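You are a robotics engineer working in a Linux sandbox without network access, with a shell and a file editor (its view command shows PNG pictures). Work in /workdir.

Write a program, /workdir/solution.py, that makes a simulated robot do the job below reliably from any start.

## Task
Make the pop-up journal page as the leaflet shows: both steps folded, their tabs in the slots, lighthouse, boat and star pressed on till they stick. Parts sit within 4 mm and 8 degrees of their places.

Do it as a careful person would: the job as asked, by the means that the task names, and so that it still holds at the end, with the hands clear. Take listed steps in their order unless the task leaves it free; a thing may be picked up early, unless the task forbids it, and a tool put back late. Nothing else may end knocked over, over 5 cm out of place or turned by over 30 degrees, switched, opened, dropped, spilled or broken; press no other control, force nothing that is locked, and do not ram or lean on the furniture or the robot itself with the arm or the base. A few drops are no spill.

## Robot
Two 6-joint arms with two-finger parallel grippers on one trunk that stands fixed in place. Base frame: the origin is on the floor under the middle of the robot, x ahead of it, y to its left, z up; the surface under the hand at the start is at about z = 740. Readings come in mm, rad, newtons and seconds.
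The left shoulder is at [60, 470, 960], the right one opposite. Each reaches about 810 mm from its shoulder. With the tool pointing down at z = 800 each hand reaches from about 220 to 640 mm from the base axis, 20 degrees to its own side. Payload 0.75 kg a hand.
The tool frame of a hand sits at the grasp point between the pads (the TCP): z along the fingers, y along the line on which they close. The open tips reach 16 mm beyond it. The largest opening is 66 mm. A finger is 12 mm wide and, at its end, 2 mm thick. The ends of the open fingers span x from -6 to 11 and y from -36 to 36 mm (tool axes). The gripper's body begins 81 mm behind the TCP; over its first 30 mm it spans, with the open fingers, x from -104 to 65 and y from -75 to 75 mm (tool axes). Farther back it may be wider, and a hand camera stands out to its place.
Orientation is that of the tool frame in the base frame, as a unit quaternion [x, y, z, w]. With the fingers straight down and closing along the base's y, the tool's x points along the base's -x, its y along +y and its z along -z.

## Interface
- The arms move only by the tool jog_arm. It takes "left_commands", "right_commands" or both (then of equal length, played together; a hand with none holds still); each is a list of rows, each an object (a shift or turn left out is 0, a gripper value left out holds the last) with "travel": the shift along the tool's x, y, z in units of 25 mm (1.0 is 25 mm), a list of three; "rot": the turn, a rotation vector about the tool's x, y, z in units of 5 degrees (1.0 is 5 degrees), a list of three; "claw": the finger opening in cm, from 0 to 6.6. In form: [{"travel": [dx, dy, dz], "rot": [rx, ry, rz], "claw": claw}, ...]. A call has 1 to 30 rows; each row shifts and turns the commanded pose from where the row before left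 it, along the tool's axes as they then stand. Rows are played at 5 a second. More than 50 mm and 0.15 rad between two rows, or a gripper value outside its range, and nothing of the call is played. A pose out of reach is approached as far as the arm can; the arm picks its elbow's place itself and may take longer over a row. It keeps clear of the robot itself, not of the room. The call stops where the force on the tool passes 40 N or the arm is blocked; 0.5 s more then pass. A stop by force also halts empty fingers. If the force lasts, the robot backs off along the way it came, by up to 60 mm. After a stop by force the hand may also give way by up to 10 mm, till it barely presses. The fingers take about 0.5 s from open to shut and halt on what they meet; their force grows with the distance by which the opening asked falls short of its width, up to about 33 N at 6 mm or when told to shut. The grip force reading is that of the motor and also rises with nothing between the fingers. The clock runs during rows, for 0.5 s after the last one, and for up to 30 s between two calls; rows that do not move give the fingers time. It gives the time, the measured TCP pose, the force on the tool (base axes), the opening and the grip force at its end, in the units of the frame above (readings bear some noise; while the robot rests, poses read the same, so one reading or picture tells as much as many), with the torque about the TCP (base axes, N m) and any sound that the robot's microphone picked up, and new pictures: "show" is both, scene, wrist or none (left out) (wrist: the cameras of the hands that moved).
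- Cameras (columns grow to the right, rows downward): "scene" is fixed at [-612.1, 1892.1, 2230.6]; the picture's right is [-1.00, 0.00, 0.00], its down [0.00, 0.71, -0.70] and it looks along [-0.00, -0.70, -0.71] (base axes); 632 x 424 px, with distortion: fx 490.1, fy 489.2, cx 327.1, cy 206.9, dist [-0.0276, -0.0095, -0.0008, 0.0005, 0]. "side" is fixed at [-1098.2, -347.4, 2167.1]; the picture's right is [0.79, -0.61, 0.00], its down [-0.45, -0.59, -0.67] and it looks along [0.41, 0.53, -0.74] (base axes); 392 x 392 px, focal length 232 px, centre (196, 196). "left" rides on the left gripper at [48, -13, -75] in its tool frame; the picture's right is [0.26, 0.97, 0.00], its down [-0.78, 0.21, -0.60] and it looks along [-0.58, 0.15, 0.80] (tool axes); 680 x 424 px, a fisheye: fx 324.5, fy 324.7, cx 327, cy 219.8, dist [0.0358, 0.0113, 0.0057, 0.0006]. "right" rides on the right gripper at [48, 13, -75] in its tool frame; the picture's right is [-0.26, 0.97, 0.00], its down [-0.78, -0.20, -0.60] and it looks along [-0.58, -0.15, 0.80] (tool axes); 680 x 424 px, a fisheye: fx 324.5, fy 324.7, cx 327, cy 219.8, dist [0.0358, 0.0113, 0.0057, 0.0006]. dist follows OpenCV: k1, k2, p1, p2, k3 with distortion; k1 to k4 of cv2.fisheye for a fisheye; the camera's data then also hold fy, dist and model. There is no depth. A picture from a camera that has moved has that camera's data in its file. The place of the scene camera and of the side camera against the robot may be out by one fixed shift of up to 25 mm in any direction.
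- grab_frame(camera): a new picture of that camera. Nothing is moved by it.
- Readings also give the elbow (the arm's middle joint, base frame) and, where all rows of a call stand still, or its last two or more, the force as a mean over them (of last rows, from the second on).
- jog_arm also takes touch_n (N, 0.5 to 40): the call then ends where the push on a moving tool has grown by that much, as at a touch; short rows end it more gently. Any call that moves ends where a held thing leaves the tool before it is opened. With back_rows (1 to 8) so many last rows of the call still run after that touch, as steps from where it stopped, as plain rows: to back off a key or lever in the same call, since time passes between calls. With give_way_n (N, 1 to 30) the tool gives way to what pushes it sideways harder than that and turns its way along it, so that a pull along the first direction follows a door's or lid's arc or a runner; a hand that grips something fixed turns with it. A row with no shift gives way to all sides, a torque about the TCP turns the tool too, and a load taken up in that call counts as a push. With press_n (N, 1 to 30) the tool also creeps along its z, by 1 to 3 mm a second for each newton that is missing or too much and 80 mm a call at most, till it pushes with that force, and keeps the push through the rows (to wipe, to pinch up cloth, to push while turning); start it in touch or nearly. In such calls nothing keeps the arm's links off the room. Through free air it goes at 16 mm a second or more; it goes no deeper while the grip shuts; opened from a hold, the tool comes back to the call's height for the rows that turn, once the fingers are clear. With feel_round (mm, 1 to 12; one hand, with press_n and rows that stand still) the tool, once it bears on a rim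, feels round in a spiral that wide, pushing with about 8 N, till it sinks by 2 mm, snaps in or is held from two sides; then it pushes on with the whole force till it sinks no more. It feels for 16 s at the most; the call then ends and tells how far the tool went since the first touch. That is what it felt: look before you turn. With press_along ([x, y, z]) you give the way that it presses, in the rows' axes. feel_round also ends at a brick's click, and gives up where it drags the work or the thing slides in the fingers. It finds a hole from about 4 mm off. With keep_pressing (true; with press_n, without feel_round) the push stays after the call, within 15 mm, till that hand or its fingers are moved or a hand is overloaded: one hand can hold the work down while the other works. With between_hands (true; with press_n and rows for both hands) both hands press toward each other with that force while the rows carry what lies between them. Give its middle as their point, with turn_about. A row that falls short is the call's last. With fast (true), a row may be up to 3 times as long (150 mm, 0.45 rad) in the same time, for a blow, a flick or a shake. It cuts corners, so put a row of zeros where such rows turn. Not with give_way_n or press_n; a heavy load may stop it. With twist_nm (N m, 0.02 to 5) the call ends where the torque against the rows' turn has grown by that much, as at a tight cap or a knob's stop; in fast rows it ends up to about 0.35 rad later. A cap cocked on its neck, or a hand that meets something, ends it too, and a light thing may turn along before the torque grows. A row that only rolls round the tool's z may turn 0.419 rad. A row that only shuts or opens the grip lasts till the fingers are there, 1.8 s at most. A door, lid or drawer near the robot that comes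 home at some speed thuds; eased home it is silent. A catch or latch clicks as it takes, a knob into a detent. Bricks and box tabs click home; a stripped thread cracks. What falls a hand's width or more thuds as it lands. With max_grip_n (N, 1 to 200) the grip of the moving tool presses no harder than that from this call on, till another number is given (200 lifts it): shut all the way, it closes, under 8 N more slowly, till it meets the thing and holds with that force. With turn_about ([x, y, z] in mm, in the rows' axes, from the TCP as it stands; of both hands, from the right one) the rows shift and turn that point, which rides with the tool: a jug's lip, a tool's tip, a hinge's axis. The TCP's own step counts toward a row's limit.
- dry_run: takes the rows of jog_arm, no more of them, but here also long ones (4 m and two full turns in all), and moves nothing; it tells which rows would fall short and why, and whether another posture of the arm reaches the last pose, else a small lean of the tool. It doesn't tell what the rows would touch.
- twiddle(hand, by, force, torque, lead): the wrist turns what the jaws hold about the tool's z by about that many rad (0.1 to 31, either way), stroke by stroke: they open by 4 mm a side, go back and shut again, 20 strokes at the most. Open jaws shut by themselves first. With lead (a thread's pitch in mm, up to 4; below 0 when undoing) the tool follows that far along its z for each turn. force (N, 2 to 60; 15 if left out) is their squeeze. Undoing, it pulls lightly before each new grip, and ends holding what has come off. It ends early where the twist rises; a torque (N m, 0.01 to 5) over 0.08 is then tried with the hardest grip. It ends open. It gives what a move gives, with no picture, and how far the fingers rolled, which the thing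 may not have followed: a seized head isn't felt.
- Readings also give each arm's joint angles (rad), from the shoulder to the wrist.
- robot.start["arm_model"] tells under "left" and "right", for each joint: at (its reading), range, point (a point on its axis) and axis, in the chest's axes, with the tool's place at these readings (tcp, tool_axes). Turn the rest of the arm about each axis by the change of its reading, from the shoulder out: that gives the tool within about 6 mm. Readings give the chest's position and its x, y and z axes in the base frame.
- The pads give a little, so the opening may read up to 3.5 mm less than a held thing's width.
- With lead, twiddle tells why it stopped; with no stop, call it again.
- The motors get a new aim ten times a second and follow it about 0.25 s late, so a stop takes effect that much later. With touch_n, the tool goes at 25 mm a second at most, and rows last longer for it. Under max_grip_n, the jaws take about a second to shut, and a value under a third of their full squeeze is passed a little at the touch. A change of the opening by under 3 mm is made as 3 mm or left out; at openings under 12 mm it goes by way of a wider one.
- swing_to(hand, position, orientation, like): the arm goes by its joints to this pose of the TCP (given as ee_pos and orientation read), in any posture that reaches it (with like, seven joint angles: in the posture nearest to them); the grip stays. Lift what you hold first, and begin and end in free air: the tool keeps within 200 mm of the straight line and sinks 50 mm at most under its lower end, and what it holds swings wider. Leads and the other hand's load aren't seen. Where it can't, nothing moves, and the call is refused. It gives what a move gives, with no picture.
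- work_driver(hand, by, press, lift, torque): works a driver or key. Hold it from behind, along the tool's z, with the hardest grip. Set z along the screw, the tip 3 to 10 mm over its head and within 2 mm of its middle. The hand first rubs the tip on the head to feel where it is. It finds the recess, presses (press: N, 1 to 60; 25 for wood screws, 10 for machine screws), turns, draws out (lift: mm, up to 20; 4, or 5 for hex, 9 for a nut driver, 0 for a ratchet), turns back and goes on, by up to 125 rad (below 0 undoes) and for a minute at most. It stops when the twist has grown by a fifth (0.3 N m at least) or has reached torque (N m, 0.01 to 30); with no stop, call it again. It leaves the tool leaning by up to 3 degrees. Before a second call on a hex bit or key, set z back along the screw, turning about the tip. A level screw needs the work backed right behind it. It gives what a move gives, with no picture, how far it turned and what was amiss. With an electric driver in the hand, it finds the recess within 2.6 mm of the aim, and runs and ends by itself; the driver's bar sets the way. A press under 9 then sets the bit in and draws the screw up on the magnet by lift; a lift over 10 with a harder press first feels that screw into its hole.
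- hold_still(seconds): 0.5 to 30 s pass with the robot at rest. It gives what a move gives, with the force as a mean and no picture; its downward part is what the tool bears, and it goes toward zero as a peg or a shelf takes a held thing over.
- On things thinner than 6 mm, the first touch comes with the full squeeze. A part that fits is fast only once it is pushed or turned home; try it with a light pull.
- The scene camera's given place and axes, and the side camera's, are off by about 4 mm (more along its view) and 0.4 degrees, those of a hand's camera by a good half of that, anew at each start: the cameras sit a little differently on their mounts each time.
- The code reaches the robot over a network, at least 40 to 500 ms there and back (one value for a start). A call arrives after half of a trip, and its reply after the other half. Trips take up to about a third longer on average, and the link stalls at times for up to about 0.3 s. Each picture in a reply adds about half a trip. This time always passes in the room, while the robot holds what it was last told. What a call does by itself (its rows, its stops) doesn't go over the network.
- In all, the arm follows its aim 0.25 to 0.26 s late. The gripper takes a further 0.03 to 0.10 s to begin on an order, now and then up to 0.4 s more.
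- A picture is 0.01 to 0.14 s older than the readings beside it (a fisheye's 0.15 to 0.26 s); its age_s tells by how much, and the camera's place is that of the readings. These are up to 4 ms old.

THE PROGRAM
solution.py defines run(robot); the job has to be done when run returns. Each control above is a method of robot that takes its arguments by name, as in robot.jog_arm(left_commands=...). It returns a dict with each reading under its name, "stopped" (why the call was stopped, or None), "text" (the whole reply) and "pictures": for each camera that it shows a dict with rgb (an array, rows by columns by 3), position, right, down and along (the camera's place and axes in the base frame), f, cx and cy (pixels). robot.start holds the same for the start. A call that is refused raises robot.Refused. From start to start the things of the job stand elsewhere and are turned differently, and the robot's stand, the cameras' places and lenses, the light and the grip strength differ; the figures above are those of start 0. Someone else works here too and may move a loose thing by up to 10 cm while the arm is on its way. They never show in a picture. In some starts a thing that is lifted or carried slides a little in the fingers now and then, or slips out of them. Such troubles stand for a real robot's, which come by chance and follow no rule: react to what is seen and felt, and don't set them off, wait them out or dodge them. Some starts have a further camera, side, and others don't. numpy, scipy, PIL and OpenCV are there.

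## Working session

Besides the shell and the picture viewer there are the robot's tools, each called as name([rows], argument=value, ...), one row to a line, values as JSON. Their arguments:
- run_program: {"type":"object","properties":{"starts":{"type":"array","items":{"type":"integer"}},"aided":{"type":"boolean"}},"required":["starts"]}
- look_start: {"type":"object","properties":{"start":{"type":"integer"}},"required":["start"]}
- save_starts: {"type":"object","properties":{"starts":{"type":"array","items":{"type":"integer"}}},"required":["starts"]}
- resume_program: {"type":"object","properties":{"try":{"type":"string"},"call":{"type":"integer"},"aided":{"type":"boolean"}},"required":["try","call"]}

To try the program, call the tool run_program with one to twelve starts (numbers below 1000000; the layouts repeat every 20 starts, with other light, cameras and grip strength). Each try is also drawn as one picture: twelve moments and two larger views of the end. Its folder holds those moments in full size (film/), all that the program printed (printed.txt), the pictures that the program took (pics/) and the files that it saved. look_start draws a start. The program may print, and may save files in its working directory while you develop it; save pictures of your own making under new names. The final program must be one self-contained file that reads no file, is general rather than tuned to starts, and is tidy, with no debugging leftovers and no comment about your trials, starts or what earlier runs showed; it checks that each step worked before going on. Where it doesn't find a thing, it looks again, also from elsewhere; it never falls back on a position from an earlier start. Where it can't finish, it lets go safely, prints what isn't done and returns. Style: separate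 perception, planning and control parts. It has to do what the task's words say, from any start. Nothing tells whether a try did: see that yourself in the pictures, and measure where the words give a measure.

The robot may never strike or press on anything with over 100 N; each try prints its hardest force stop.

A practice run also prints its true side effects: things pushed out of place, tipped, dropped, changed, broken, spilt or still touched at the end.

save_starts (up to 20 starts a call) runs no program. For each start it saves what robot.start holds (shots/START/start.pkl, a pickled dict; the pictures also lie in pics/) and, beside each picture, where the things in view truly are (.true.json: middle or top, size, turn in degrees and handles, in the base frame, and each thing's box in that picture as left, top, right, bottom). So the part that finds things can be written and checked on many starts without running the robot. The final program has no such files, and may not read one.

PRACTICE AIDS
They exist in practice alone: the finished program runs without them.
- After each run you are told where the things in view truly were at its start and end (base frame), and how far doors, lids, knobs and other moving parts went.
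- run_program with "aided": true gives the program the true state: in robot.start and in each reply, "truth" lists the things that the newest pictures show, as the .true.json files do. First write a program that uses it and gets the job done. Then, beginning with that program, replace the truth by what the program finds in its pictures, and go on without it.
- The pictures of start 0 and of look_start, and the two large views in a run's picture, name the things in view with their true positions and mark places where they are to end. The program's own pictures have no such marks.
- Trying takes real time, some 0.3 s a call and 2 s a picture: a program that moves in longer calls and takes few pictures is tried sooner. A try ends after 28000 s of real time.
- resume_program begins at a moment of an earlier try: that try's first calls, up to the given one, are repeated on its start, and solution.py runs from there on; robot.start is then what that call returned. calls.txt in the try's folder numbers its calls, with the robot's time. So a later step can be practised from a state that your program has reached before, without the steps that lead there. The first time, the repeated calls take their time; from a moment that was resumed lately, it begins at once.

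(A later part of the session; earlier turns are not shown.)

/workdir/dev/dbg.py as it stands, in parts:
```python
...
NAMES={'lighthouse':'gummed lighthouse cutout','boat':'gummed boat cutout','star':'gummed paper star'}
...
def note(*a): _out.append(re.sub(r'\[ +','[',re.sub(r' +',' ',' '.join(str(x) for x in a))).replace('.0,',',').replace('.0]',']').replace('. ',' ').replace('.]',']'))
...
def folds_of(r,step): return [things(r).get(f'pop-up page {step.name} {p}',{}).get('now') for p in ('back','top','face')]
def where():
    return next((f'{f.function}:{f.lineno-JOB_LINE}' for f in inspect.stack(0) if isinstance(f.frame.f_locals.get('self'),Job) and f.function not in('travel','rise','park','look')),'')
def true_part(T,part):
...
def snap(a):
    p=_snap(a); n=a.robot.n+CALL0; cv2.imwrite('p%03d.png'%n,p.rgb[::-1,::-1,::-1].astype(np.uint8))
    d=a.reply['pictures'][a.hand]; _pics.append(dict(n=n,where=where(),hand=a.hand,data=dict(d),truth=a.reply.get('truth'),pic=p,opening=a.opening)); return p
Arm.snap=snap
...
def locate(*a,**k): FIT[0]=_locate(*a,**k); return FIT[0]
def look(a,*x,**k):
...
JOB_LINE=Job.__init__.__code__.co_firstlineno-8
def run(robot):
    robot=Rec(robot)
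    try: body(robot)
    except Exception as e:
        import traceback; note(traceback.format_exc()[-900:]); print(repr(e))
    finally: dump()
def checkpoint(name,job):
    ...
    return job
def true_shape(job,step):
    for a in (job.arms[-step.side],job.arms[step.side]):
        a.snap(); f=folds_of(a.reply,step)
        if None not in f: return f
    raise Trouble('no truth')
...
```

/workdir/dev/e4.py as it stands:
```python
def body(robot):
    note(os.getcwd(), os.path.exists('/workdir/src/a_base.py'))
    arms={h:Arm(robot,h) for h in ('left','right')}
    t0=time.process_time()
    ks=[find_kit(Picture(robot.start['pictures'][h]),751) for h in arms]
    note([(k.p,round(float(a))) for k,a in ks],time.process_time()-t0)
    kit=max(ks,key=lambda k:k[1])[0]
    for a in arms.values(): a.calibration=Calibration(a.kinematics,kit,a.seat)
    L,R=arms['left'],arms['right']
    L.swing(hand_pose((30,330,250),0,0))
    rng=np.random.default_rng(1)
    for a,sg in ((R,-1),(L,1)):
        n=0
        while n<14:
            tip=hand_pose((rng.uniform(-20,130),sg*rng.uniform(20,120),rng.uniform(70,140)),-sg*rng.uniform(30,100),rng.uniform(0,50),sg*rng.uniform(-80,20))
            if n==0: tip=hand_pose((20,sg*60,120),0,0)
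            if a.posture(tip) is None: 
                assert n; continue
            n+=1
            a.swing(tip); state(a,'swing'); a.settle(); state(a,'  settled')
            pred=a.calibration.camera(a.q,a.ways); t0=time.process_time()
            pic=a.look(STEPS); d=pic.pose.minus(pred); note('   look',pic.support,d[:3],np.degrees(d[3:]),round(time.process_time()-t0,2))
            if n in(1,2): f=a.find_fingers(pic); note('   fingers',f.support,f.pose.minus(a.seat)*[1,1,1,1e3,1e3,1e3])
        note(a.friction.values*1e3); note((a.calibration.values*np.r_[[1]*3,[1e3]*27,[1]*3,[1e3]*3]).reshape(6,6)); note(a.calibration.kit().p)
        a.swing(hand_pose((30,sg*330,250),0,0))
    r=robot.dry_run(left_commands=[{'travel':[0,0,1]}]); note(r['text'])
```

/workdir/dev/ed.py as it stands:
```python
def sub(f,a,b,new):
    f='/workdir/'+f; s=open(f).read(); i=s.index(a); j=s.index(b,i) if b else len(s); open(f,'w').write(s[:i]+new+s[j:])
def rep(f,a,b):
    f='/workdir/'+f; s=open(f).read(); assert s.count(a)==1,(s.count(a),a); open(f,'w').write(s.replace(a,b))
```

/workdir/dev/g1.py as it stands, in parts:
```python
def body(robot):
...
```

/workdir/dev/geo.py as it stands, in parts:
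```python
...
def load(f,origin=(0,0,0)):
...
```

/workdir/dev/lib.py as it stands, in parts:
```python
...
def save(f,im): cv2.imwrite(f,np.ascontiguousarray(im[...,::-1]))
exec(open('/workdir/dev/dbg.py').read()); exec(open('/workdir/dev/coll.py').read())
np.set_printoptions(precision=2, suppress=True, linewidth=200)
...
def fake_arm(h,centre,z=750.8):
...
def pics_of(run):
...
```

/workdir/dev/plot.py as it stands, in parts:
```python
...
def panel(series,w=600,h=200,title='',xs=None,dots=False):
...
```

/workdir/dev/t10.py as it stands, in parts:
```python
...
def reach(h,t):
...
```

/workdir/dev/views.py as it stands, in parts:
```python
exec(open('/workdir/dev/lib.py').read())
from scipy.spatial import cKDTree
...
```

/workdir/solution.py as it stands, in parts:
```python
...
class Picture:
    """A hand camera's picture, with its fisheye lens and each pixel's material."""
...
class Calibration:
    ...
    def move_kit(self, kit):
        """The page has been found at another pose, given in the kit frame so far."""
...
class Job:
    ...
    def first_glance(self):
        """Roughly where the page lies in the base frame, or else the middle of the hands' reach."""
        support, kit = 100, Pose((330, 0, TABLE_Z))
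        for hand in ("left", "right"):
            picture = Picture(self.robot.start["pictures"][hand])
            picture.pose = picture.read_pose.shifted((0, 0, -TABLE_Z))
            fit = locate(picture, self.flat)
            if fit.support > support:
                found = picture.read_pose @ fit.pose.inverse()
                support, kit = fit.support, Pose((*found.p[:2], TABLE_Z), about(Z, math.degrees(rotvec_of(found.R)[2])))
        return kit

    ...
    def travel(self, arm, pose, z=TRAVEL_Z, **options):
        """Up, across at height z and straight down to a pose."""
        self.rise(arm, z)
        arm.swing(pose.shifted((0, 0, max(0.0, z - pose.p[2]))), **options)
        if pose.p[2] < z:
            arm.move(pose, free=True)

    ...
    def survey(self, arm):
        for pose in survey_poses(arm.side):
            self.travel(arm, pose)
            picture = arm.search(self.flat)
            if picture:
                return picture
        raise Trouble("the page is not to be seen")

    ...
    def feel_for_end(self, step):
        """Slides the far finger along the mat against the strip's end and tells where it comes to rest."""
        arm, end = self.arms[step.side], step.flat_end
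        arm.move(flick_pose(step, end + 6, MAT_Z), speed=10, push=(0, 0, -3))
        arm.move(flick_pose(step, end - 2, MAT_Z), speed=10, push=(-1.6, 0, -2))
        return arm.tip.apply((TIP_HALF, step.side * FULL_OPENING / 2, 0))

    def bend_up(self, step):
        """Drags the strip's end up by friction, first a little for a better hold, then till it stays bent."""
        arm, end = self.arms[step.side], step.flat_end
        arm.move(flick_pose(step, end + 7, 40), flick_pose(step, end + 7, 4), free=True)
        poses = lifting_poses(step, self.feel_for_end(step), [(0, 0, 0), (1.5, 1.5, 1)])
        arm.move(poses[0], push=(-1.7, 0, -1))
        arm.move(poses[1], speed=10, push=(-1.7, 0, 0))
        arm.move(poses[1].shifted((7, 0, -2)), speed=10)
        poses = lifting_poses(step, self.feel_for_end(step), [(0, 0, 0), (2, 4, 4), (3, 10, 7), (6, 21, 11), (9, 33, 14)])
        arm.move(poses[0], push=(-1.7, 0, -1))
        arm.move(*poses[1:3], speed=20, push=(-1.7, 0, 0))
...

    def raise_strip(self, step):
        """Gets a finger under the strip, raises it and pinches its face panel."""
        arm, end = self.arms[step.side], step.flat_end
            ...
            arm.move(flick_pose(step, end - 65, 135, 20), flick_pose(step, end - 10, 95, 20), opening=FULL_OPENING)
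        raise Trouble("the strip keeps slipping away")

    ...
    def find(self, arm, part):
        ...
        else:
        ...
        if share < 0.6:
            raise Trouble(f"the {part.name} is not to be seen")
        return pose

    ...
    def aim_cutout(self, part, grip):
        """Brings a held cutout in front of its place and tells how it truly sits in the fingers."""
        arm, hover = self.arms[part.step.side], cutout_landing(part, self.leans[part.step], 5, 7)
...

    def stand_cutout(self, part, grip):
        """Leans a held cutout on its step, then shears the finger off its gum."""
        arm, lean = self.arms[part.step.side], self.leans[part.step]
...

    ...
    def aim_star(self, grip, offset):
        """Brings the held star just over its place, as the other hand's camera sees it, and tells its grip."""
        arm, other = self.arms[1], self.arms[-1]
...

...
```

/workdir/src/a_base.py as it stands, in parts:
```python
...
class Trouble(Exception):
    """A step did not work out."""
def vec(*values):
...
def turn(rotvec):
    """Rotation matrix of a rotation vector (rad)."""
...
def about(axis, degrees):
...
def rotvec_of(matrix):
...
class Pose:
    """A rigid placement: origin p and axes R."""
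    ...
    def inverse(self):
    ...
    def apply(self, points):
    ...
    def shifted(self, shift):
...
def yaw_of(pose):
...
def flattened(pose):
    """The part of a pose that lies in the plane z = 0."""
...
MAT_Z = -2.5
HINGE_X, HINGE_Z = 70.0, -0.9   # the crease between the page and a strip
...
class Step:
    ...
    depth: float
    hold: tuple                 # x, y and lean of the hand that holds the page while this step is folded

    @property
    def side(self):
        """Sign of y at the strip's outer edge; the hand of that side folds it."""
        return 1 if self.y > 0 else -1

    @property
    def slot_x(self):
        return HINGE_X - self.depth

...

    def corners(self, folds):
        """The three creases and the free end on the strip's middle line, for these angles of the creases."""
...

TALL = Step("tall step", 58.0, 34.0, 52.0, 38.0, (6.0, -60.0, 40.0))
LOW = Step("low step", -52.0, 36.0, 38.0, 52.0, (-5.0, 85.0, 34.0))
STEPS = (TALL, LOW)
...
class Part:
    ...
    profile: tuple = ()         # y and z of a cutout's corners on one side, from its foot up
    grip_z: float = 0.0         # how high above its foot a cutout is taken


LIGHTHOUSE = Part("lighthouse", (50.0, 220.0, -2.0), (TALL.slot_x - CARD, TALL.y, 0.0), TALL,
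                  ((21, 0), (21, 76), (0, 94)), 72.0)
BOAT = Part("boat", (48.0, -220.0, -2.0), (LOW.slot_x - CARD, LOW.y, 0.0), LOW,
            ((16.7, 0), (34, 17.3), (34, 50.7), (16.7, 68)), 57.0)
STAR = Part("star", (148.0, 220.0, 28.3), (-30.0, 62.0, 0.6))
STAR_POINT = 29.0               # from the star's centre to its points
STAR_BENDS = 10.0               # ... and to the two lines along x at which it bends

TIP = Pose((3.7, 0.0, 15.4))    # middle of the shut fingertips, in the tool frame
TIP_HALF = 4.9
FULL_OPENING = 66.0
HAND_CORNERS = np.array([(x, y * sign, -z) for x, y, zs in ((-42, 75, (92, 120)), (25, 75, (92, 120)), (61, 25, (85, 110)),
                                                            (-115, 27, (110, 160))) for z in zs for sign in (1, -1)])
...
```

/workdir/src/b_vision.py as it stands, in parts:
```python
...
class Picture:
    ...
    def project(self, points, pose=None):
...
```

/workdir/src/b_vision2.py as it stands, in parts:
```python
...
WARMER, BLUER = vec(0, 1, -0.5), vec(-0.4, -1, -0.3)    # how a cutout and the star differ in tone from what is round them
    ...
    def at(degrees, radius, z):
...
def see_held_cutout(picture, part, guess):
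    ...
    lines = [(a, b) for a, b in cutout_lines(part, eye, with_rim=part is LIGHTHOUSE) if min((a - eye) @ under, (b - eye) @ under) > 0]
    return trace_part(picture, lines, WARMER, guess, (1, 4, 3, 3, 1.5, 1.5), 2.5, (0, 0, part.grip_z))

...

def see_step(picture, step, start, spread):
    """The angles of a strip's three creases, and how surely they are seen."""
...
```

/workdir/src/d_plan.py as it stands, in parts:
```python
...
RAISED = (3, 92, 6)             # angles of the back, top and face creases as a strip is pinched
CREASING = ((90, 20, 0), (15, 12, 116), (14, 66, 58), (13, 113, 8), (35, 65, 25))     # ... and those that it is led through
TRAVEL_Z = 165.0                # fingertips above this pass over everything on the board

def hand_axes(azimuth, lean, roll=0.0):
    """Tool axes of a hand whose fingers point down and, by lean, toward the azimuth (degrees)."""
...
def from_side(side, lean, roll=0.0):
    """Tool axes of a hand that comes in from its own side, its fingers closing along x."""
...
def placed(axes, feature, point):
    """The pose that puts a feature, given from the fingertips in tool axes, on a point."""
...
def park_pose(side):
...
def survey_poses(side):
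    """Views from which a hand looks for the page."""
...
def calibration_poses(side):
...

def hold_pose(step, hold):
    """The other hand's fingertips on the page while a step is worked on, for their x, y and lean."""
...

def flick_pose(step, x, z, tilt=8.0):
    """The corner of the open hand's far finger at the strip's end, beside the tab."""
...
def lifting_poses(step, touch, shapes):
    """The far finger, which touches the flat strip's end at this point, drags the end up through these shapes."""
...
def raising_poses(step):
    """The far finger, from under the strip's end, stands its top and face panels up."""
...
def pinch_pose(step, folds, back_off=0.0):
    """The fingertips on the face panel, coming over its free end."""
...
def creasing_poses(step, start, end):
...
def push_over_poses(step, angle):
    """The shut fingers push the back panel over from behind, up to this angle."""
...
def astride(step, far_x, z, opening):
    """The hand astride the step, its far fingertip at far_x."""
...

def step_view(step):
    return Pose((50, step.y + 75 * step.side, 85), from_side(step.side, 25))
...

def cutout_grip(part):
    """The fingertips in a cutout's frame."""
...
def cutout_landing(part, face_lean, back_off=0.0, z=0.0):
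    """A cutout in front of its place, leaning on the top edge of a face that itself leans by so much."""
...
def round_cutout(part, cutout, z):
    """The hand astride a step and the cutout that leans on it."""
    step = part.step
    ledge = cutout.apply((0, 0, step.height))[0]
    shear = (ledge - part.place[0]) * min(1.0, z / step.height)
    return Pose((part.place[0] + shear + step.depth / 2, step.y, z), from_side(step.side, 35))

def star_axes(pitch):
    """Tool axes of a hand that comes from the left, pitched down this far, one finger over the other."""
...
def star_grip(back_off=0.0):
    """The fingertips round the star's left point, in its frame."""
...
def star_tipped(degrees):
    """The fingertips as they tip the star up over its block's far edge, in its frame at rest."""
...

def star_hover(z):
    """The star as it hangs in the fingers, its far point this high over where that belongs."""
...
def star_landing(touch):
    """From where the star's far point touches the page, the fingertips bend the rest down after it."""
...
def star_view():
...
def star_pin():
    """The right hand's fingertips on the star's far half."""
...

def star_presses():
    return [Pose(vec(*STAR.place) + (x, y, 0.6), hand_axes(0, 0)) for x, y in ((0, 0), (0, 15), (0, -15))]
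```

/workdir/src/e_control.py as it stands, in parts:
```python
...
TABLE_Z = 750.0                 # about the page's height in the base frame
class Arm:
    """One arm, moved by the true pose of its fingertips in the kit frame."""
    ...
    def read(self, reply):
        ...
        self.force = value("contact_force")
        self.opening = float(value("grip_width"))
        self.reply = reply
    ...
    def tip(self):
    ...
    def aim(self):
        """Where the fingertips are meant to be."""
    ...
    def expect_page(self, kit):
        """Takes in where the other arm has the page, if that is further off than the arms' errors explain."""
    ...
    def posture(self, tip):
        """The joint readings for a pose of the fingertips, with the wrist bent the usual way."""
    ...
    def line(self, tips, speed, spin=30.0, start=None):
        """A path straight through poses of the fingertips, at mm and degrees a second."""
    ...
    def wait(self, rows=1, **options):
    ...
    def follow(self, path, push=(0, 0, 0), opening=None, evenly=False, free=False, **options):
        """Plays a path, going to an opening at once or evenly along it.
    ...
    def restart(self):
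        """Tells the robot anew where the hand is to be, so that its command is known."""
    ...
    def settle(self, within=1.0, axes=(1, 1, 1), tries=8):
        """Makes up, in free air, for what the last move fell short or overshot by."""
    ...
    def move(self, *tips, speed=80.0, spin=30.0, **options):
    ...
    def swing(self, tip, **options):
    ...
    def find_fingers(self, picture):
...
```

```bash
cd /workdir && cat > src/f_job.py <<'EOF'


# ======================================================================================
# The job
# ======================================================================================

HOLD_FORCE, PIN_FORCE, STAR_FORCE, SQUEEZE = 18.0, 15.0, 20.0, 25.0
FULL_GRIP = 200.0               # the limit that lifts the limit on the grip
LEAST_ROOM = 6.0                # between a hand and the robot's body
SEEN = 0.6                      # share of an outline that must lie on edges for the thing to count as seen
MOST_MISS, MOST_TURN = 4.0, 8.0     # mm and degrees that a part may sit off its place


class Job:
    def __init__(self, robot):
        self.robot = robot
        self.flat = list(STEPS)         # the steps whose strips still lie flat
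        self.leans = {}                 # by how much each folded step's face leans back
        self.taken = {}                 # for an arm that carries a part, the pose at which it took it
        kit = self.first_glance()
        self.arms = {side: Arm(robot, hand, kit) for side, hand in ((1, "left"), (-1, "right"))}
        for side, arm in self.arms.items():
            arm.partner = self.arms[-side]

    def first_glance(self):
        """Roughly where the page lies in the base frame, or else the middle of the hands' reach."""
        support, kit = 100, Pose((330, 0, TABLE_Z))
        for hand in ("left", "right"):
            picture = Picture(self.robot.start["pictures"][hand])
            picture.pose = picture.read_pose.shifted((0, 0, -TABLE_Z))
            fit = locate(picture, self.flat)
            if fit.support > support:
                support, kit = fit.support, flattened(picture.read_pose @ fit.pose.inverse()).shifted(TABLE_Z * Z)
        return kit

    # ---- getting about

    def rise(self, arm, z=TRAVEL_Z):
        here = arm.aim
        if here.p[2] < z - 1:
            arm.move(here.shifted((0, 0, z - here.p[2])), free=True)

    def travel(self, arm, pose, z=TRAVEL_Z, **options):
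        """Up, across at height z and straight down to a pose."""
        self.rise(arm, z)
        arm.swing(pose.shifted((0, 0, max(0.0, z - pose.p[2]))), **options)
        if pose.p[2] < z:
            arm.move(pose, free=True)

    def park(self, arm):
        self.travel(arm, arm.page.inverse() @ park_pose(arm.side), opening=FULL_OPENING)

    def survey(self, arm):
        """Looks for the page from above, from one place after another."""
        for pose in survey_poses(arm.side):
            if arm.posture(pose) is not None:
                self.travel(arm, pose)
                picture = arm.look(self.flat, least_support=80)
                if picture.shows_page:
                    return picture
        raise Trouble("the page is not to be seen")

    def view(self, arm, pose, z=TRAVEL_Z, **options):
        """A picture from a pose by the page.  If the page has been moved, the hand finds it and follows it."""
        self.travel(arm, pose, z, **options)
        picture = arm.look(self.flat)
        if not picture.shows_page:
            self.survey(arm)
        if np.linalg.norm(arm.aim.p - pose.p) > 10:
            arm.partner.expect_page(arm.calibration.kit())
            self.travel(arm, pose, z)
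            picture = arm.look(self.flat)
        return picture

    def calibrate(self):
        """Each arm learns from pictures of the page and of its fingers where its fingertips truly are."""
        for arm in self.arms.values():
            arm.restart()
        self.park(self.arms[1])
        for arm in (self.arms[-1], self.arms[1]):
            arm.find_fingers(self.survey(arm))
            for pose in calibration_poses(arm.side):
                if arm.posture(pose) is not None:
                    arm.swing(pose)
                    arm.find_fingers(arm.look(self.flat, slid=0.0))
            arm.home = arm.calibration.kit()
            arm.partner.expect_page(arm.home)
            self.park(arm)

    # ---- the page

    def press_down(self, arm, pose, force):
        arm.move(pose.shifted((0, 0, 8)), speed=60, free=True)
        arm.settle(2.0, tries=3)
        arm.move(pose, speed=15)
        arm.follow([arm.goal] * 3, push=-force * Z)

    def let_up(self, arm):
        arm.follow([arm.goal] * 3)
        arm.move(arm.aim.shifted(15 * Z), speed=20)

    def hold(self, arm, pose):
        """Holds the page down with the shut fingertips, at a pose or as near to it as the robot's body allows."""
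        self.view(arm, pose.shifted((0, 25 * arm.side, 70)), opening=FULL_OPENING)
        arm.grip(0, FULL_GRIP)
        self.press_down(arm, pose.shifted(max(0.0, LEAST_ROOM - arm.room(pose, HOLD_FORCE)) * X), HOLD_FORCE)

    def unhold(self, arm):
        self.let_up(arm)
        self.park(arm)

    def draw_page(self, step, distance):
        """Takes the page by a folded step and slides it away from the robot's body."""
        arm, grip = self.arms[step.side], step_grip(step)
        self.travel(arm, grip.shifted((0.6 * step.height + 8) * Z), z=100, opening=step.clear_opening)
        arm.settle(1.5)
        arm.move(grip, speed=30)
        arm.grip(0, 12)
        arm.wait(5)
        start = arm.tip.p
        arm.move(grip.shifted(distance * X), speed=15, push=0.7 * X)
        arm.follow([arm.goal])
        arm.grip(step.clear_opening)
        slid = flattened(Pose(arm.tip.p - start))
        arm.move(arm.aim.shifted(70 * Z), speed=30)
        for each in self.arms.values():
            each.calibration.move_kit(slid)
        self.view(arm, step_view(step), z=85, opening=FULL_OPENING)

    def make_room(self, step, uses):
        """Draws the page by a step till the hands have room for these uses: (side, pose, downward force)."""
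        for _ in range(2):
            room = min(self.arms[side].room(pose, force) for side, pose, force in uses)
            if room < LEAST_ROOM - 2:
                self.draw_page(step, LEAST_ROOM - room)

    # ---- folding

    def feel_for_end(self, step):
        """Slides the far finger along the mat against the strip's end and tells where it comes to rest."""
        arm, end = self.arms[step.side], step.flat_end
        arm.move(flick_pose(step, end + 6, MAT_Z), speed=10, push=(0, 0, -3))
        arm.move(flick_pose(step, end - 2, MAT_Z), speed=10, push=(-1.6, 0, -2))
        return arm.tip.apply((TIP_HALF, step.side * FULL_OPENING / 2, 0))

    def bend_up(self, step):
        """Drags the strip's end up by friction, first a little for a better hold, then till it stays bent."""
        arm, end = self.arms[step.side], step.flat_end
        arm.move(flick_pose(step, end + 7, 40), flick_pose(step, end + 7, 4), free=True)
        poses = lifting_poses(step, self.feel_for_end(step), [(0, 0, 0), (1.5, 1.5, 1)])
        arm.move(poses[0], push=(-1.7, 0, -1))
        arm.move(poses[1], speed=10, push=(-1.7, 0, 0))
        arm.move(poses[1].shifted((7, 0, -2)), speed=10)
        poses = lifting_poses(step, self.feel_for_end(step), [(0, 0, 0), (2, 4, 4), (3, 10, 7), (6, 21, 11), (9, 33, 14)])
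        arm.move(poses[0], push=(-1.7, 0, -1))
        arm.move(*poses[1:3], speed=20, push=(-1.7, 0, 0))
        arm.move(*poses[3:], speed=40, push=(-1.2, 0, 0))
        arm.move(flick_pose(step, end + 7, 55), speed=30)

    def raise_strip(self, step):
        """Gets a finger under the strip, raises it and pinches its face panel."""
        arm, end = self.arms[step.side], step.flat_end
        self.view(arm, flick_pose(step, end - 30, 70, 20), opening=FULL_OPENING, max_grip_n=FULL_GRIP)
        self.flat.remove(step)
        for _ in range(7):
            self.bend_up(step)
            arm.move(flick_pose(step, end + 7, 1.5, 20), free=True)
            arm.move(*raising_poses(step), speed=30)
            arm.move(pinch_pose(step, RAISED), speed=20, spin=15, opening=16, evenly=True)
            arm.grip(0)
            arm.wait(2)
            if arm.holds_card:
                return
            arm.move(flick_pose(step, end - 65, 135, 20), flick_pose(step, end - 10, 95, 20), opening=FULL_OPENING)
            arm.look(self.flat)
        raise Trouble("the strip keeps slipping away")

    def crease(self, step):
        """Leads the pinched face panel round so that each of the three creases is bent in turn."""
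        arm, folds = self.arms[step.side], RAISED
        for target in CREASING:
            arm.move(*creasing_poses(step, folds, target), speed=60, spin=40)
            folds = target
        arm.grip(50)
        arm.move(pinch_pose(step, folds, 40), speed=40)

    def view_step(self, step):
        return self.view(self.arms[step.side], step_view(step), z=130, opening=FULL_OPENING)

    def push_over(self, step):
        """Pushes the back panel upright, and on beyond that while it springs back.  Tells the creases' angles."""
        arm = self.arms[step.side]
        for angle in (88, 132, 140):
            poses = push_over_poses(step, angle)
            clear = poses[2].shifted(30 * X)
            arm.move(poses[0].shifted(110 * Z), opening=0, free=True)
            arm.move(poses[0], free=True)
            arm.move(*poses[1:], speed=30)
            arm.move(*poses[-2:1:-1], clear, speed=40)
            arm.move(clear.shifted((10, 0, 100)), opening=FULL_OPENING, free=True)
            folds, share = see_step(self.view_step(step), step, *CREASED)
            if folds[0] > LEAST_BACK:
                return folds
        raise Trouble("the strip's back panel keeps springing back")

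    def tuck_in(self, step, folds):
        """Comes down astride the strip, shuts it into a box and pushes its tab down into the slot."""
        arm, shut = self.arms[step.side], step.depth + 4
        above, *way = tucking_poses(step, folds)
        self.travel(arm, above, z=130)
        arm.move(*way, speed=20)
        arm.move(astride(step, HINGE_X + 0.5, step.tuck_z[1], shut), speed=15, opening=shut, evenly=True, max_grip_n=6)
        arm.wait(2)
        arm.clicks = 0
        for k in range(9):
            if arm.clicks or arm.opening > shut + 1:
                break
            arm.move(astride(step, HINGE_X + 0.5 + 0.8 * k, step.tuck_z[1] - 11 - k, shut), speed=10)
        arm.grip(FULL_OPENING, FULL_GRIP)
        arm.move(arm.aim.shifted(90 * Z), speed=40)

    def latch(self, step, folds):
        """Tucks the tab in till the step is seen to stand by itself."""
        for _ in range(4):
            self.tuck_in(step, folds)
            picture = self.view_step(step)
            folds, share = see_step(picture, step, *LATCHED)
            if share > SEEN:
                self.leans[step] = 90 - folds[0]
                return
            folds, share = see_step(picture, step, *SPRUNG)
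            if folds[0] < LEAST_BACK:
                folds = self.push_over(step)
        raise Trouble("the tab does not stay in its slot")

    def fold(self, step):
        holder = self.arms[-step.side]
        self.hold(holder, folding_hold(step))
        self.raise_strip(step)
        self.crease(step)
        self.latch(step, self.push_over(step))
        self.unhold(holder)
        self.make_room(step, uses_after(step))
        self.park(self.arms[step.side])

    # ---- the parts

    def find(self, arm, part):
        """Where a part waits.  If it isn't where the board keeps it, it is looked for from further off."""
        home = guess = arm.page.inverse() @ Pose(part.home)
        for lookout in [None] + lookouts(home):
            if lookout is not None:
                if arm.posture(lookout) is None:
                    continue
                self.travel(arm, lookout)
                guess, share = see_waiting(arm.snap(), part, home, 50)
                if share < SEEN or arm.posture(part_view(guess)) is None:
                    continue
            self.travel(arm, part_view(guess), opening=FULL_OPENING)
            pose, share = see_waiting(arm.snap(), part, guess, 6)
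            if share > SEEN:
                return pose
        raise Trouble(f"the {part.name} is not to be seen")

    def take_cutout(self, part, cutout):
        """Pinches a cutout near its top and lifts it.  Tells the fingertips' pose in its frame, if it came along."""
        arm, grip = self.arms[part.step.side], cutout_grip(part)
        self.travel(arm, cutout @ grip.shifted(35 * Z), z=125, opening=30)
        arm.settle(2.0, tries=3)
        arm.move(cutout @ grip, speed=40, free=True)
        arm.settle()
        sideways = (cutout.inverse() @ arm.tip).p[1]
        arm.grip(0, 20)
        arm.wait(5)
        self.taken[arm], height = arm.aim, (cutout.inverse() @ arm.tip).p[2]
        arm.move(arm.aim.shifted(25 * Z), speed=25)
        return Pose((0, sideways, height), grip.R) if arm.holds_card else None

    def aim_cutout(self, part, grip):
        """Brings a held cutout in front of its place and tells how it truly sits in the fingers."""
        arm, lean = self.arms[part.step.side], self.leans[part.step]
        self.view(arm, cutout_landing(part, lean, 10, 55).shifted(45 * arm.side * Y) @ grip, z=part.grip_z + 55)
        arm.move(cutout_landing(part, lean, 10, 30) @ grip, free=True)
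        hover = cutout_landing(part, lean, 5, 7)
        for _ in range(3):
            arm.move(hover @ grip, speed=30, free=True)
            arm.settle(1.5)
            cutout, share = see_held_cutout(arm.snap(), part, arm.tip @ grip.inverse())
            if not arm.holds_card:
                raise Trouble(f"the {part.name} has slipped out of the fingers")
            if share > 0.5:
                grip = cutout.inverse() @ arm.tip
                if np.abs(cutout.p - hover.p).max() < 2.5:
                    break
        return grip

    def stand_cutout(self, part, grip):
        """Leans a held cutout on its step, then shears the finger off its gum."""
        arm, lean = self.arms[part.step.side], self.leans[part.step]
        arm.move(cutout_landing(part, lean, 1, 3.5) @ grip, speed=15, free=True)
        arm.settle(1.0, (0.7, 1, 0.5), tries=4)
        arm.move(cutout_landing(part, lean) @ grip, speed=10, push=-Z)
        self.shear_off(arm)

    def shear_off(self, arm):
        stand = arm.aim
        del self.taken[arm]
        arm.grip(7)
        arm.move(stand.shifted(-6 * Z), speed=10, push=-3 * Z)
        arm.grip(24)
        arm.move(stand.shifted(40 * Z), speed=30)

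    def view_cutout(self, part, guess):
        """Where a cutout stands on the page."""
        arm = self.arms[part.step.side]
        for shift in (0, 25):
            picture = self.view(arm, part_view(Pose(part.place)).shifted(shift * Y), z=115, opening=FULL_OPENING)
            cutout, share = see_cutout(picture, part, guess, (3, 4, 0.4, 1, 4, 3))
            if share > SEEN:
                return cutout
        raise Trouble(f"the {part.name} does not stand at its step")

    def place_cutout(self, part):
        """Leans a cutout on its step, anew if it has come to stand too far aside, and tells where it stands."""
        arm, cutout = self.arms[part.step.side], None
        for _ in range(4):
            grip = self.take_cutout(part, cutout or upright(part, self.find(arm, part)))
            if grip is None:
                del self.taken[arm]
                cutout = cutout and self.view_cutout(part, cutout)
                continue
            self.stand_cutout(part, self.aim_cutout(part, grip))
            cutout = self.view_cutout(part, cutout_landing(part, self.leans[part.step] + 2))
            if abs(cutout.apply(part.middle)[1] - part.place[1]) < 2.5:
                break
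        if cutout is None:
            raise Trouble(f"the fingers don't get hold of the {part.name}")
        return cutout

    def press_cutout(self, part, cutout):
        """Squeezes a cutout and its step between the fingers, which also sets the step square."""
        arm, step = self.arms[part.step.side], part.step
        self.travel(arm, round_cutout(part, cutout, part.grip_z + 35), z=115, opening=step.clear_opening)
        self.hold(arm.partner, pressing_hold(step))
        arm.move(round_cutout(part, cutout, step.height + 8), speed=40, free=True)
        arm.settle(1.5, tries=4)
        arm.move(round_cutout(part, cutout, step.height), round_cutout(part, cutout, step.height / 2), speed=15)
        arm.grip(0, SQUEEZE)
        arm.wait(6)
        arm.move(round_cutout(part, Pose(part.place), step.height / 2), speed=10)
        arm.wait(18)
        arm.grip(step.clear_opening)
        arm.move(arm.aim.shifted(90 * Z), speed=30)
        self.unhold(arm.partner)

    def mount_cutout(self, part):
        cutout = self.place_cutout(part)
        for _ in range(3):
            self.press_cutout(part, cutout)
            cutout = self.view_cutout(part, Pose(part.place))
            if part.sits(cutout, 0.7 * MOST_MISS, 0.5 * MOST_TURN):
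                break
        self.confirm(part, cutout)
        self.park(self.arms[part.step.side])

    def confirm(self, part, pose):
        miss, angle = part.errors(pose)
        print(f"The {part.name} sits {miss:.1f} mm and {angle:.1f} degrees off its place.")
        if not part.sits(pose, MOST_MISS, MOST_TURN):
            raise Trouble(f"the {part.name} is too far off its place")

    def take_star(self):
        """Pinches the point that juts out over the star's block and peels the star up off the block."""
        arm = self.arms[1]
        for _ in range(3):
            star = self.find(arm, STAR)
            self.travel(arm, star @ star_grip(25), z=130, opening=14)
            arm.settle()
            arm.move(star @ star_grip(), speed=20, free=True)
            arm.settle()
            arm.grip(0, 4)
            arm.wait(6)
            if arm.holds_card:
                self.taken[arm] = star @ star_tipped(32)
                arm.move(*[star @ star_tipped(degrees) for degrees in (10, 20, 32)], speed=15)
                arm.grip(0, 15)
                arm.move(arm.aim.shifted(30 * Z), speed=30)
                return
            arm.move(star @ star_grip(25), speed=20, opening=14)
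        raise Trouble("the fingers don't get hold of the star")

    def aim_star(self, grip, offset):
        """Brings the held star just over its place, as the other hand's camera sees it, and tells its grip."""
        arm, other = self.arms[1], self.arms[-1]
        hover = star_hover(5).shifted(offset)
        other.move(star_view(), opening=FULL_OPENING, free=True)
        for _ in range(4):
            star, share = see_star(other.look(self.flat), arm.tip @ grip.inverse(), (4, 4, 3, 4, 2, 4), (0, 4), 22)
            if share < 0.45 or not arm.holds_card:
                raise Trouble("the star is not in the fingers")
            grip = star.inverse() @ arm.tip
            miss, yaw = hover.apply(-STAR_POINT * Y) - star.apply(-STAR_POINT * Y), yaw_of(star)
            if np.linalg.norm(miss) < 3 and abs(yaw) < 2.5:
                break
            arm.move(placed(about(Z, -yaw) @ star.R, -STAR_POINT * Y, hover.apply(-STAR_POINT * Y)) @ grip,
                     speed=20, free=True)
            arm.settle(1.5, tries=3)
        return grip, arm.tip.shifted(miss - 5 * Z)

    def lay_star(self):
        """Lays the star down from its far point on.  The other hand pins it while the fingers are drawn off its gum."""
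        arm, other = self.arms[1], self.arms[-1]
        grip, offset = STAR_HANGS, vec(1, -1.5, 0)
        hover = star_hover(14) @ grip
        arm.move(hover.shifted((20, 145, 55)), hover.shifted(25 * Z), hover, free=True)
        self.view(other, star_view(), opening=FULL_OPENING)
        for tries_left in range(4, -1, -1):
            grip, touch = self.aim_star(grip, offset)
            poses = star_landing(touch)
            arm.move(*poses, speed=15)
            star, share = see_star(other.look(self.flat), Pose(STAR.place), (4, 4, 0.3, 5, 2, 4), (20, 6), 11)
            miss = (star.p + Y - STAR.place) * (1, 1, 0)
            other.grip(0, FULL_GRIP)
            if np.linalg.norm(miss) < 2.2 and abs(yaw_of(star)) < 4 or not tries_left:
                break
            offset -= 0.5 * miss
            self.press_down(other, star_pin().shifted((0, -35, -1)), 10)
            arm.move(*poses[::-1], poses[0].shifted((0, -15, 25)), speed=20)
            self.let_up(other)
            arm.move(poses[0].shifted(14 * Z), speed=20, free=True)
        other.move(star_pin().shifted(30 * Z))
        self.press_down(other, star_pin(), PIN_FORCE)
        other.wait(10)
        del self.taken[arm]
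        arm.grip(10)
        arm.move(arm.aim.shifted(20 * Y), speed=15)
        arm.move(arm.aim.shifted((0, 20, 30)), speed=30)
        self.let_up(other)
        other.move(star_view())
        self.park(other)

    def view_star(self):
        """Where the star lies on the page."""
        for shift in (0, 25):
            picture = self.view(self.arms[1], star_press(Pose(STAR.place)).shifted((0, shift, 60)), z=120, opening=FULL_OPENING)
            star, share = see_star(picture, Pose(STAR.place), (4, 4, 0.3, 0.5, 0.5, 5))
            if share > SEEN:
                return star
        raise Trouble("the star does not lie on its place")

    def press_star(self):
        arm, star = self.arms[1], self.view_star()
        arm.grip(0, FULL_GRIP)
        for y in (0, 15, -15):
            self.press_down(arm, star_press(star, y), STAR_FORCE)
            arm.wait(10)
            self.let_up(arm)
        self.confirm(STAR, self.view_star())

    def mount_star(self):
        self.take_star()
        self.lay_star()
        self.press_star()

    # ---- the end

    def let_go(self, arm):
        """Ends any push, brings a carried part back to where it was taken, and moves the hand clear."""
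        arm.follow([arm.goal] * 3)
        if arm in self.taken and arm.holds_card:
            self.travel(arm, self.taken[arm], z=130)
            self.shear_off(arm)
        arm.grip(min(FULL_OPENING, arm.opening + 20), FULL_GRIP)
        self.park(arm)
EOF
cat > src/g_run.py <<'EOF'


def run(robot):
    job = Job(robot)
    stages = [("finding the page", job.calibrate), ("the tall step", lambda: job.fold(TALL)),
              ("the low step", lambda: job.fold(LOW)), ("the lighthouse", lambda: job.mount_cutout(LIGHTHOUSE)),
              ("the boat", lambda: job.mount_cutout(BOAT)), ("the star", job.mount_star)]
    failures = (Trouble, robot.Refused, np.linalg.LinAlgError)
    try:
        while stages:
            stages[0][1]()
            stages.pop(0)
        print("The page is done.")
    except failures as failure:
        print(f"Stopped: {failure}.  Not done: {', '.join(name for name, _ in stages)}.")
    for arm in job.arms.values():
        try:
            job.let_go(arm)
        except failures as failure:
            print(f"The {arm.hand} hand is not clear: {failure}.")
EOF
python3 - <<'EOF'
exec(open('/workdir/dev/ed.py').read())
rep('src/a_base.py','''    hold: tuple                 # x, y and lean of the hand that holds the page while this step is folded
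''','''    hold: tuple                 # x, y and lean of the hand that holds the page while this step is folded
    tuck_z: tuple               # height of the fingertips as they begin and end shutting the strip into a box
''')
rep('src/a_base.py','''    def corners(self, folds):''','''    @property
    def clear_opening(self):
        """An opening at which the fingers pass down round the folded step."""
        return min(FULL_OPENING, self.depth + 22)

    def corners(self, folds):''')
rep('src/a_base.py','(6.0, -60.0, 40.0))','(6.0, -60.0, 40.0), (17.0, 31.0))')
rep('src/a_base.py','(-5.0, 85.0, 34.0))','(-5.0, 85.0, 34.0), (18.0, 25.0))')
rep('src/a_base.py','''    grip_z: float = 0.0         # how high above its foot a cutout is taken
''','''    grip_z: float = 0.0         # how high above its foot a cutout is taken

    @property
    def middle(self):
        return self.profile[-1][1] / 2 * Z if self.profile else np.zeros(3)

    def errors(self, pose):
        """By how many mm and degrees the part is off its place at this pose."""
        return (np.linalg.norm(pose.apply(self.middle) - self.middle - self.place),
                math.degrees(np.linalg.norm(rotvec_of(pose.R))))

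    def sits(self, pose, most_miss, most_turn):
        miss, angle = self.errors(pose)
        return miss < most_miss and angle < most_turn
''')
rep('src/b_vision2.py','''def see_step(''','''def see_waiting(picture, part, guess, doubt):
    """A part in its holder, within about doubt mm of the guess."""
    if part is STAR:
        return see_star(picture, guess, (doubt, doubt, 1.0, 1, 1, 3 + doubt / 5), tint=None if doubt < 10 else BLUER)
    return see_cutout(picture, part, guess, (doubt, doubt, 0.5, 1, 3, 1 + doubt / 5), hidden=10)


CREASED = (65, 55, 28), (15, 15, 18)    # the angles of a strip's creases in three states, and how far its panels may stray
SPRUNG = (78, 75, 40), (15, 20, 22)
LATCHED = (88, 91, 90), (5, 1, 5)


def see_step(''')
rep('src/b_vision2.py','(1, 4, 3, 3, 1.5, 1.5), 2.5','(1, 4, 1.2, 3, 1.5, 1.5), 2.5')
rep('src/d_plan.py','''TRAVEL_Z =''','''LEAST_BACK = 62.0               # from this angle of the back crease on, the open hand can come down astride the strip
TRAVEL_Z =''')
sub('src/d_plan.py','def hold_pose(','def flick_pose','''def hold_pose(step, x, y, lean):
    """The other hand's fingertips on the page while a step is worked on."""
    return placed(hand_axes(106 * step.side, lean), (TIP_HALF, 0, 0), (x, y, 0))


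def folding_hold(step):
    return hold_pose(step, *step.hold)


def pressing_hold(step):
    return hold_pose(step, -25, -92 * step.side, 41)


''')
sub('src/d_plan.py','def step_view(','def cutout_grip','''def tucking_poses(step, folds):
    """The open hand comes down astride a creased strip: its near finger bends the face down, its far one rights the back."""
    corners, h = step.corners(folds), step.height
    clear = corners[1, 0] + 7
    first = max(clear + 4, step.corners((folds[0], 53, 27))[3, 0] + 8 + FULL_OPENING)
    way = [(first, 2.3 * h), (clear, h + 15), (clear, h), (clear - 2, 0.8 * h), (HINGE_X + 9, 0.65 * h),
           (HINGE_X + 3, 0.54 * h), (HINGE_X + 1, 0.42 * h)]
    way = [(x, z) for x, z in way if z > step.tuck_z[0]] + [(HINGE_X + 1, step.tuck_z[0])]
    return [astride(step, x, z, FULL_OPENING) for x, z in way]


def step_view(step):
    return Pose((50, step.y + 75 * step.side, 85), from_side(step.side, 25))


def step_grip(step):
    """The fingertips round a folded step, near the page's middle line."""
    return Pose((step.slot_x + step.depth / 2, step.y - 15 * step.side, 0.4 * step.height), from_side(step.side, 10))


def part_view(at):
    """A view of a part that stands at this pose."""
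    return Pose(at.p, flattened(at).R) @ Pose((-65, 0, 105), hand_axes(0, 0))


def lookouts(at):
    """Views of the board all round a part's holder."""
    return [Pose(at.p * (1, 1, 0) + (x, y, 175), hand_axes(0, 0)) for x, y in ((-70, 0), (-70, 70), (-70, -70), (10, 0))]


def upright(part, cutout):
    """A cutout's pose, stood upright about the point at which it is taken."""
    return placed(flattened(cutout).R, part.grip_z * Z, cutout.apply(part.grip_z * Z))


''')
rep('src/d_plan.py','''    ledge = cutout.apply((0, 0, step.height))[0]
    shear = (ledge - part.place[0]) * min(1.0, z / step.height)
''','''    shear = (cutout.apply(step.height * Z)[0] - part.place[0]) * min(1.0, z / step.height)
''')
rep('src/d_plan.py','''def star_hover(z):''','''STAR_HANGS = Pose((0, STAR_POINT - 8.6, 0), about(X, -49) @ star_axes(41))      # the fingertips in the carried star's frame


def star_hover(z):''')
sub('src/d_plan.py','def star_presses',None,'''def star_press(star, y=0.0):
    """The left hand's fingertips on a star that lies at this pose."""
    return Pose((star.p[0], star.p[1] + y, STAR.place[2] + 0.6), hand_axes(0, 0))


def uses_after(step):
    """What the hands do nearest to the robot's body once a step is folded: side, pose and downward force."""
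    if step is TALL:
        return [(1, folding_hold(LOW), HOLD_FORCE)]
    return [(-1, pressing_hold(TALL), HOLD_FORCE), (1, pressing_hold(LOW), HOLD_FORCE), (-1, star_pin(), PIN_FORCE),
            (1, star_landing(star_hover(0) @ STAR_HANGS)[-1], 0.0), (1, star_press(Pose(STAR.place)), STAR_FORCE)]
''')
rep('src/f_job.py','''HOLD_FORCE, PIN_FORCE, STAR_FORCE, SQUEEZE = 18.0, 15.0, 20.0, 25.0
''','')
rep('src/d_plan.py','''TRAVEL_Z =''','''HOLD_FORCE, PIN_FORCE, STAR_FORCE, SQUEEZE = 18.0, 15.0, 20.0, 25.0     # N
TRAVEL_Z =''')
rep('src/e_control.py','''    @property
    def page(self):''','''    @property
    def holds_card(self):
        """Whether the shut fingers have a card between them."""
        return 0.15 < self.opening < 4

    @property
    def page(self):''')
rep('src/e_control.py','''        self.opening = float''','''        self.opening = float''')
EOF
cat > dev/mk.sh <<'EOF'
#!/bin/bash
cd /workdir; cat src/[a-g]_*.py dev/dbg.py dev/stub.py dev/$1 > solution.py; python3 -m py_compile solution.py
EOF
cat > dev/stub.py <<'EOF'
def _logged(f):
    def g(picture,*a,**k):
        pose,share=f(picture,*a,**k); part=a[0] if isinstance(a[0],Part) else STAR; T={t['name']:t for t in _pics[-1]['truth'] or []}
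        t=true_part(T,part) if 'pop-up page' in T and NAMES[part.name] in T else None
        note('SEE',where().split(':')[0],part.name[:4],pose.apply(part.middle),round(yaw_of(pose),1),'sh',round(share,2),*(['err',pose.apply(part.middle)-t.apply(part.middle),round(yaw_of(pose)-yaw_of(t),1)] if t else [])); return pose,share
    return g
see_star,see_cutout,see_held_cutout=map(_logged,(see_star,see_cutout,see_held_cutout))
_see_step=see_step
def see_step(picture,step,*a):
    f,s=_see_step(picture,step,*a); t=folds_of(_pics[-1],step); note('SEE',where().split(':')[0],step.name[:4],f.round(),round(s,2),'true',None if None in t else np.round(t)); return f,s
def _stage(name):
    f=getattr(Job,name)
    def g(job,*a):
        w=[x for x in a if isinstance(x,(Step,Part))]; WATCH[0]=w[0] if w else STAR if 'star' in name else WATCH[0]
        job.args=a; checkpoint(name+('.'+WATCH[0].name.split()[0] if WATCH[0] else ''),job); return f(job,*a)
    setattr(Job,name,g)
for _n in ('fold','raise_strip','push_over','latch','make_room','mount_cutout','stand_cutout','press_cutout','take_star','lay_star','press_star'): _stage(_n)
_room=Arm.room
def room(a,*x):
    r=_room(a,*x); note('   room',a.hand,x[0].p.round(),round(r,1)); return r
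Arm.room=room
_print=print
def print(*a): note('PRINT',*a); _print(*a)
def rest(job,k):
    for f in [lambda:job.fold(TALL),lambda:job.fold(LOW),lambda:job.mount_cutout(LIGHTHOUSE),lambda:job.mount_cutout(BOAT),job.mount_star][k:]: f()
    for a in job.arms.values(): job.let_go(a)
EOF
python3 - <<'EOF'
exec(open('/workdir/dev/ed.py').read())
rep('dev/dbg.py','def run(robot):','_run=run\ndef run(robot):')
rep('dev/dbg.py',"not in('travel','rise','park','look')","not in('travel','rise','park','look','view','view_step','g')")
sub('dev/dbg.py','def true_shape(',None,'')
rep('dev/lib.py',"[a-f]_","[a-g]_")
open('/workdir/dev/g1.py','w').write('def body(robot): _run(robot)\n')
EOF
dev/mk.sh g1.py && cat > /tmp/e5.py <<'EOF'
exec(open('/workdir/dev/lib.py').read())
for s in STEPS:
    print(s.name,[round(fake_arm('left' if sd>0 else 'right',(252,30)).room(p,f),1) for sd,p,f in uses_after(s)])
    print([p.p.round() for p in tucking_poses(s,(69,52,28) if s is TALL else (82,59,26))])
print(fake_arm('right',(252,30)).room(folding_hold(TALL),18))
import time
for s in range(20):
    class Rb: start=pickle.load(open(f'/workdir/shots/{s}/start.pkl','rb'))
    t=time.time(); k=Job(Rb).arms[1].home; print(s,k.p.round(),round(yaw_of(k)),round(time.time()-t,1),end='; ')
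EOF
python3 /tmp/e5.py
```

```text
tall step [np.float64(1.6)]
[array([ 67.,  68., 120.]), array([63., 68., 67.]), array([63., 68., 52.]), array([61., 68., 42.]), array([46., 68., 34.]), array([40., 68., 28.]), array([38., 68., 22.]), array([38., 68., 17.])]
low step [np.float64(-15.1), np.float64(-15.1), np.float64(-31.3), np.float64(-14.7), np.float64(-18.4)]
[array([ 53., -62.,  87.]), array([ 49., -62.,  53.]), array([ 49., -62.,  38.]), array([ 47., -62.,  30.]), array([ 46., -62.,  25.]), array([ 40., -62.,  21.]), array([ 38., -62.,  18.])]
14.56881233146305
0 [259.  29. 750.] 5 0.4; 1 [245.  34. 750.] -3 0.4; 2 [362.   0. 750.] 0 0.3; 3 [242.  40. 750.] 2 0.4; 4 [254.  49. 750.] -3 0.4; 5 [276.  11. 750.] -2 0.4; 6 [289.   6. 750.] -4 0.4; 7 [346.  35. 750.] -1 0.3; 8 [237.  40. 750.] 3 0.3; 9 [256. -69. 750.] 1 0.4; 10 [261.  24. 750.] -3 0.4; 11 [290.  28. 750.] 0 0.4; 12 [252. -14. 750.] -2 0.4; 13 [336. -20. 750.] 2 0.4; 14 [236.  43. 750.] 1 0.3; 15 [296. -31. 750.] -3 0.4; 16 [302.  36. 750.] 1 0.4; 17 [242.  23. 750.] 2 0.4; 18 [289. -20. 750.] 8 0.4; 19 [360.  15. 750.] -1 0.4; 
```

```bash
cd /workdir && cat > /tmp/e6.py <<'EOF'
exec(open('/workdir/dev/lib.py').read())
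import time
rng=np.random.default_rng(1)
for run in('054_start1','054_start3','054_start4','054_start6'):
  for e in pics_of(run):
    if not e['where'].startswith('survey'): continue
    p=e['pic']
    for part in((LIGHTHOUSE,STAR) if e['hand']=='left' else (BOAT,)):
        px=p.project(vec(*part.home)+part.middle); out=[]
        for k in range(4):
            a=rng.uniform(0,6.28); g=Pose(vec(*part.home)+rng.uniform(40,100)*vec(math.cos(a),math.sin(a),0))
            t=time.time(); pose,sh=see_waiting(p,part,g,50); out.append((round(np.linalg.norm(pose.p-part.home)),round(sh,2)))
        print(run,part.name,px.round(),out,round(time.time()-t,1))
EOF
python3 /tmp/e6.py
```

```text
054_start1 boat [111. 128.] [(3, 0.88), (4, 0.88), (3, 0.93), (3, 0.88)] 0.3
054_start1 lighthouse [549. 153.] [(1, 0.97), (1, 0.97), (1, 0.97), (1, 0.97)] 0.3
054_start1 star [494. 225.] [(241, 0.76), (180, 0.76), (82, 0.37), (82, 0.37)] 0.4
054_start3 boat [112. 129.] [(3, 0.93), (4, 0.94), (4, 0.93), (3, 0.94)] 0.3
054_start3 lighthouse [533. 163.] [(44, 0.7), (45, 0.7), (2, 1.0), (44, 0.7)] 0.3
054_start3 star [473. 230.] [(82, 0.37), (82, 0.37), (170, 0.28), (82, 0.37)] 0.4
054_start4 boat [110. 123.] [(5, 0.93), (4, 0.94), (4, 0.93), (4, 0.93)] 0.3
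054_start4 lighthouse [548. 123.] [(2, 1.0), (2, 1.0), (3, 1.0), (2, 1.0)] 0.3
054_start4 star [496. 203.] [(5, 0.54), (171, 0.66), (5, 0.55), (171, 0.66)] 0.4
054_start6 boat [115. 126.] [(3, 0.93), (3, 0.94), (3, 0.97), (3, 0.96)] 0.3
054_start6 lighthouse [514. 118.] [(2, 1.0), (2, 1.0), (2, 1.0), (2, 1.0)] 0.3
054_start6 star [467. 199.] [(172, 0.74), (24, 0.37), (172, 0.74), (173, 0.78)] 0.4
```

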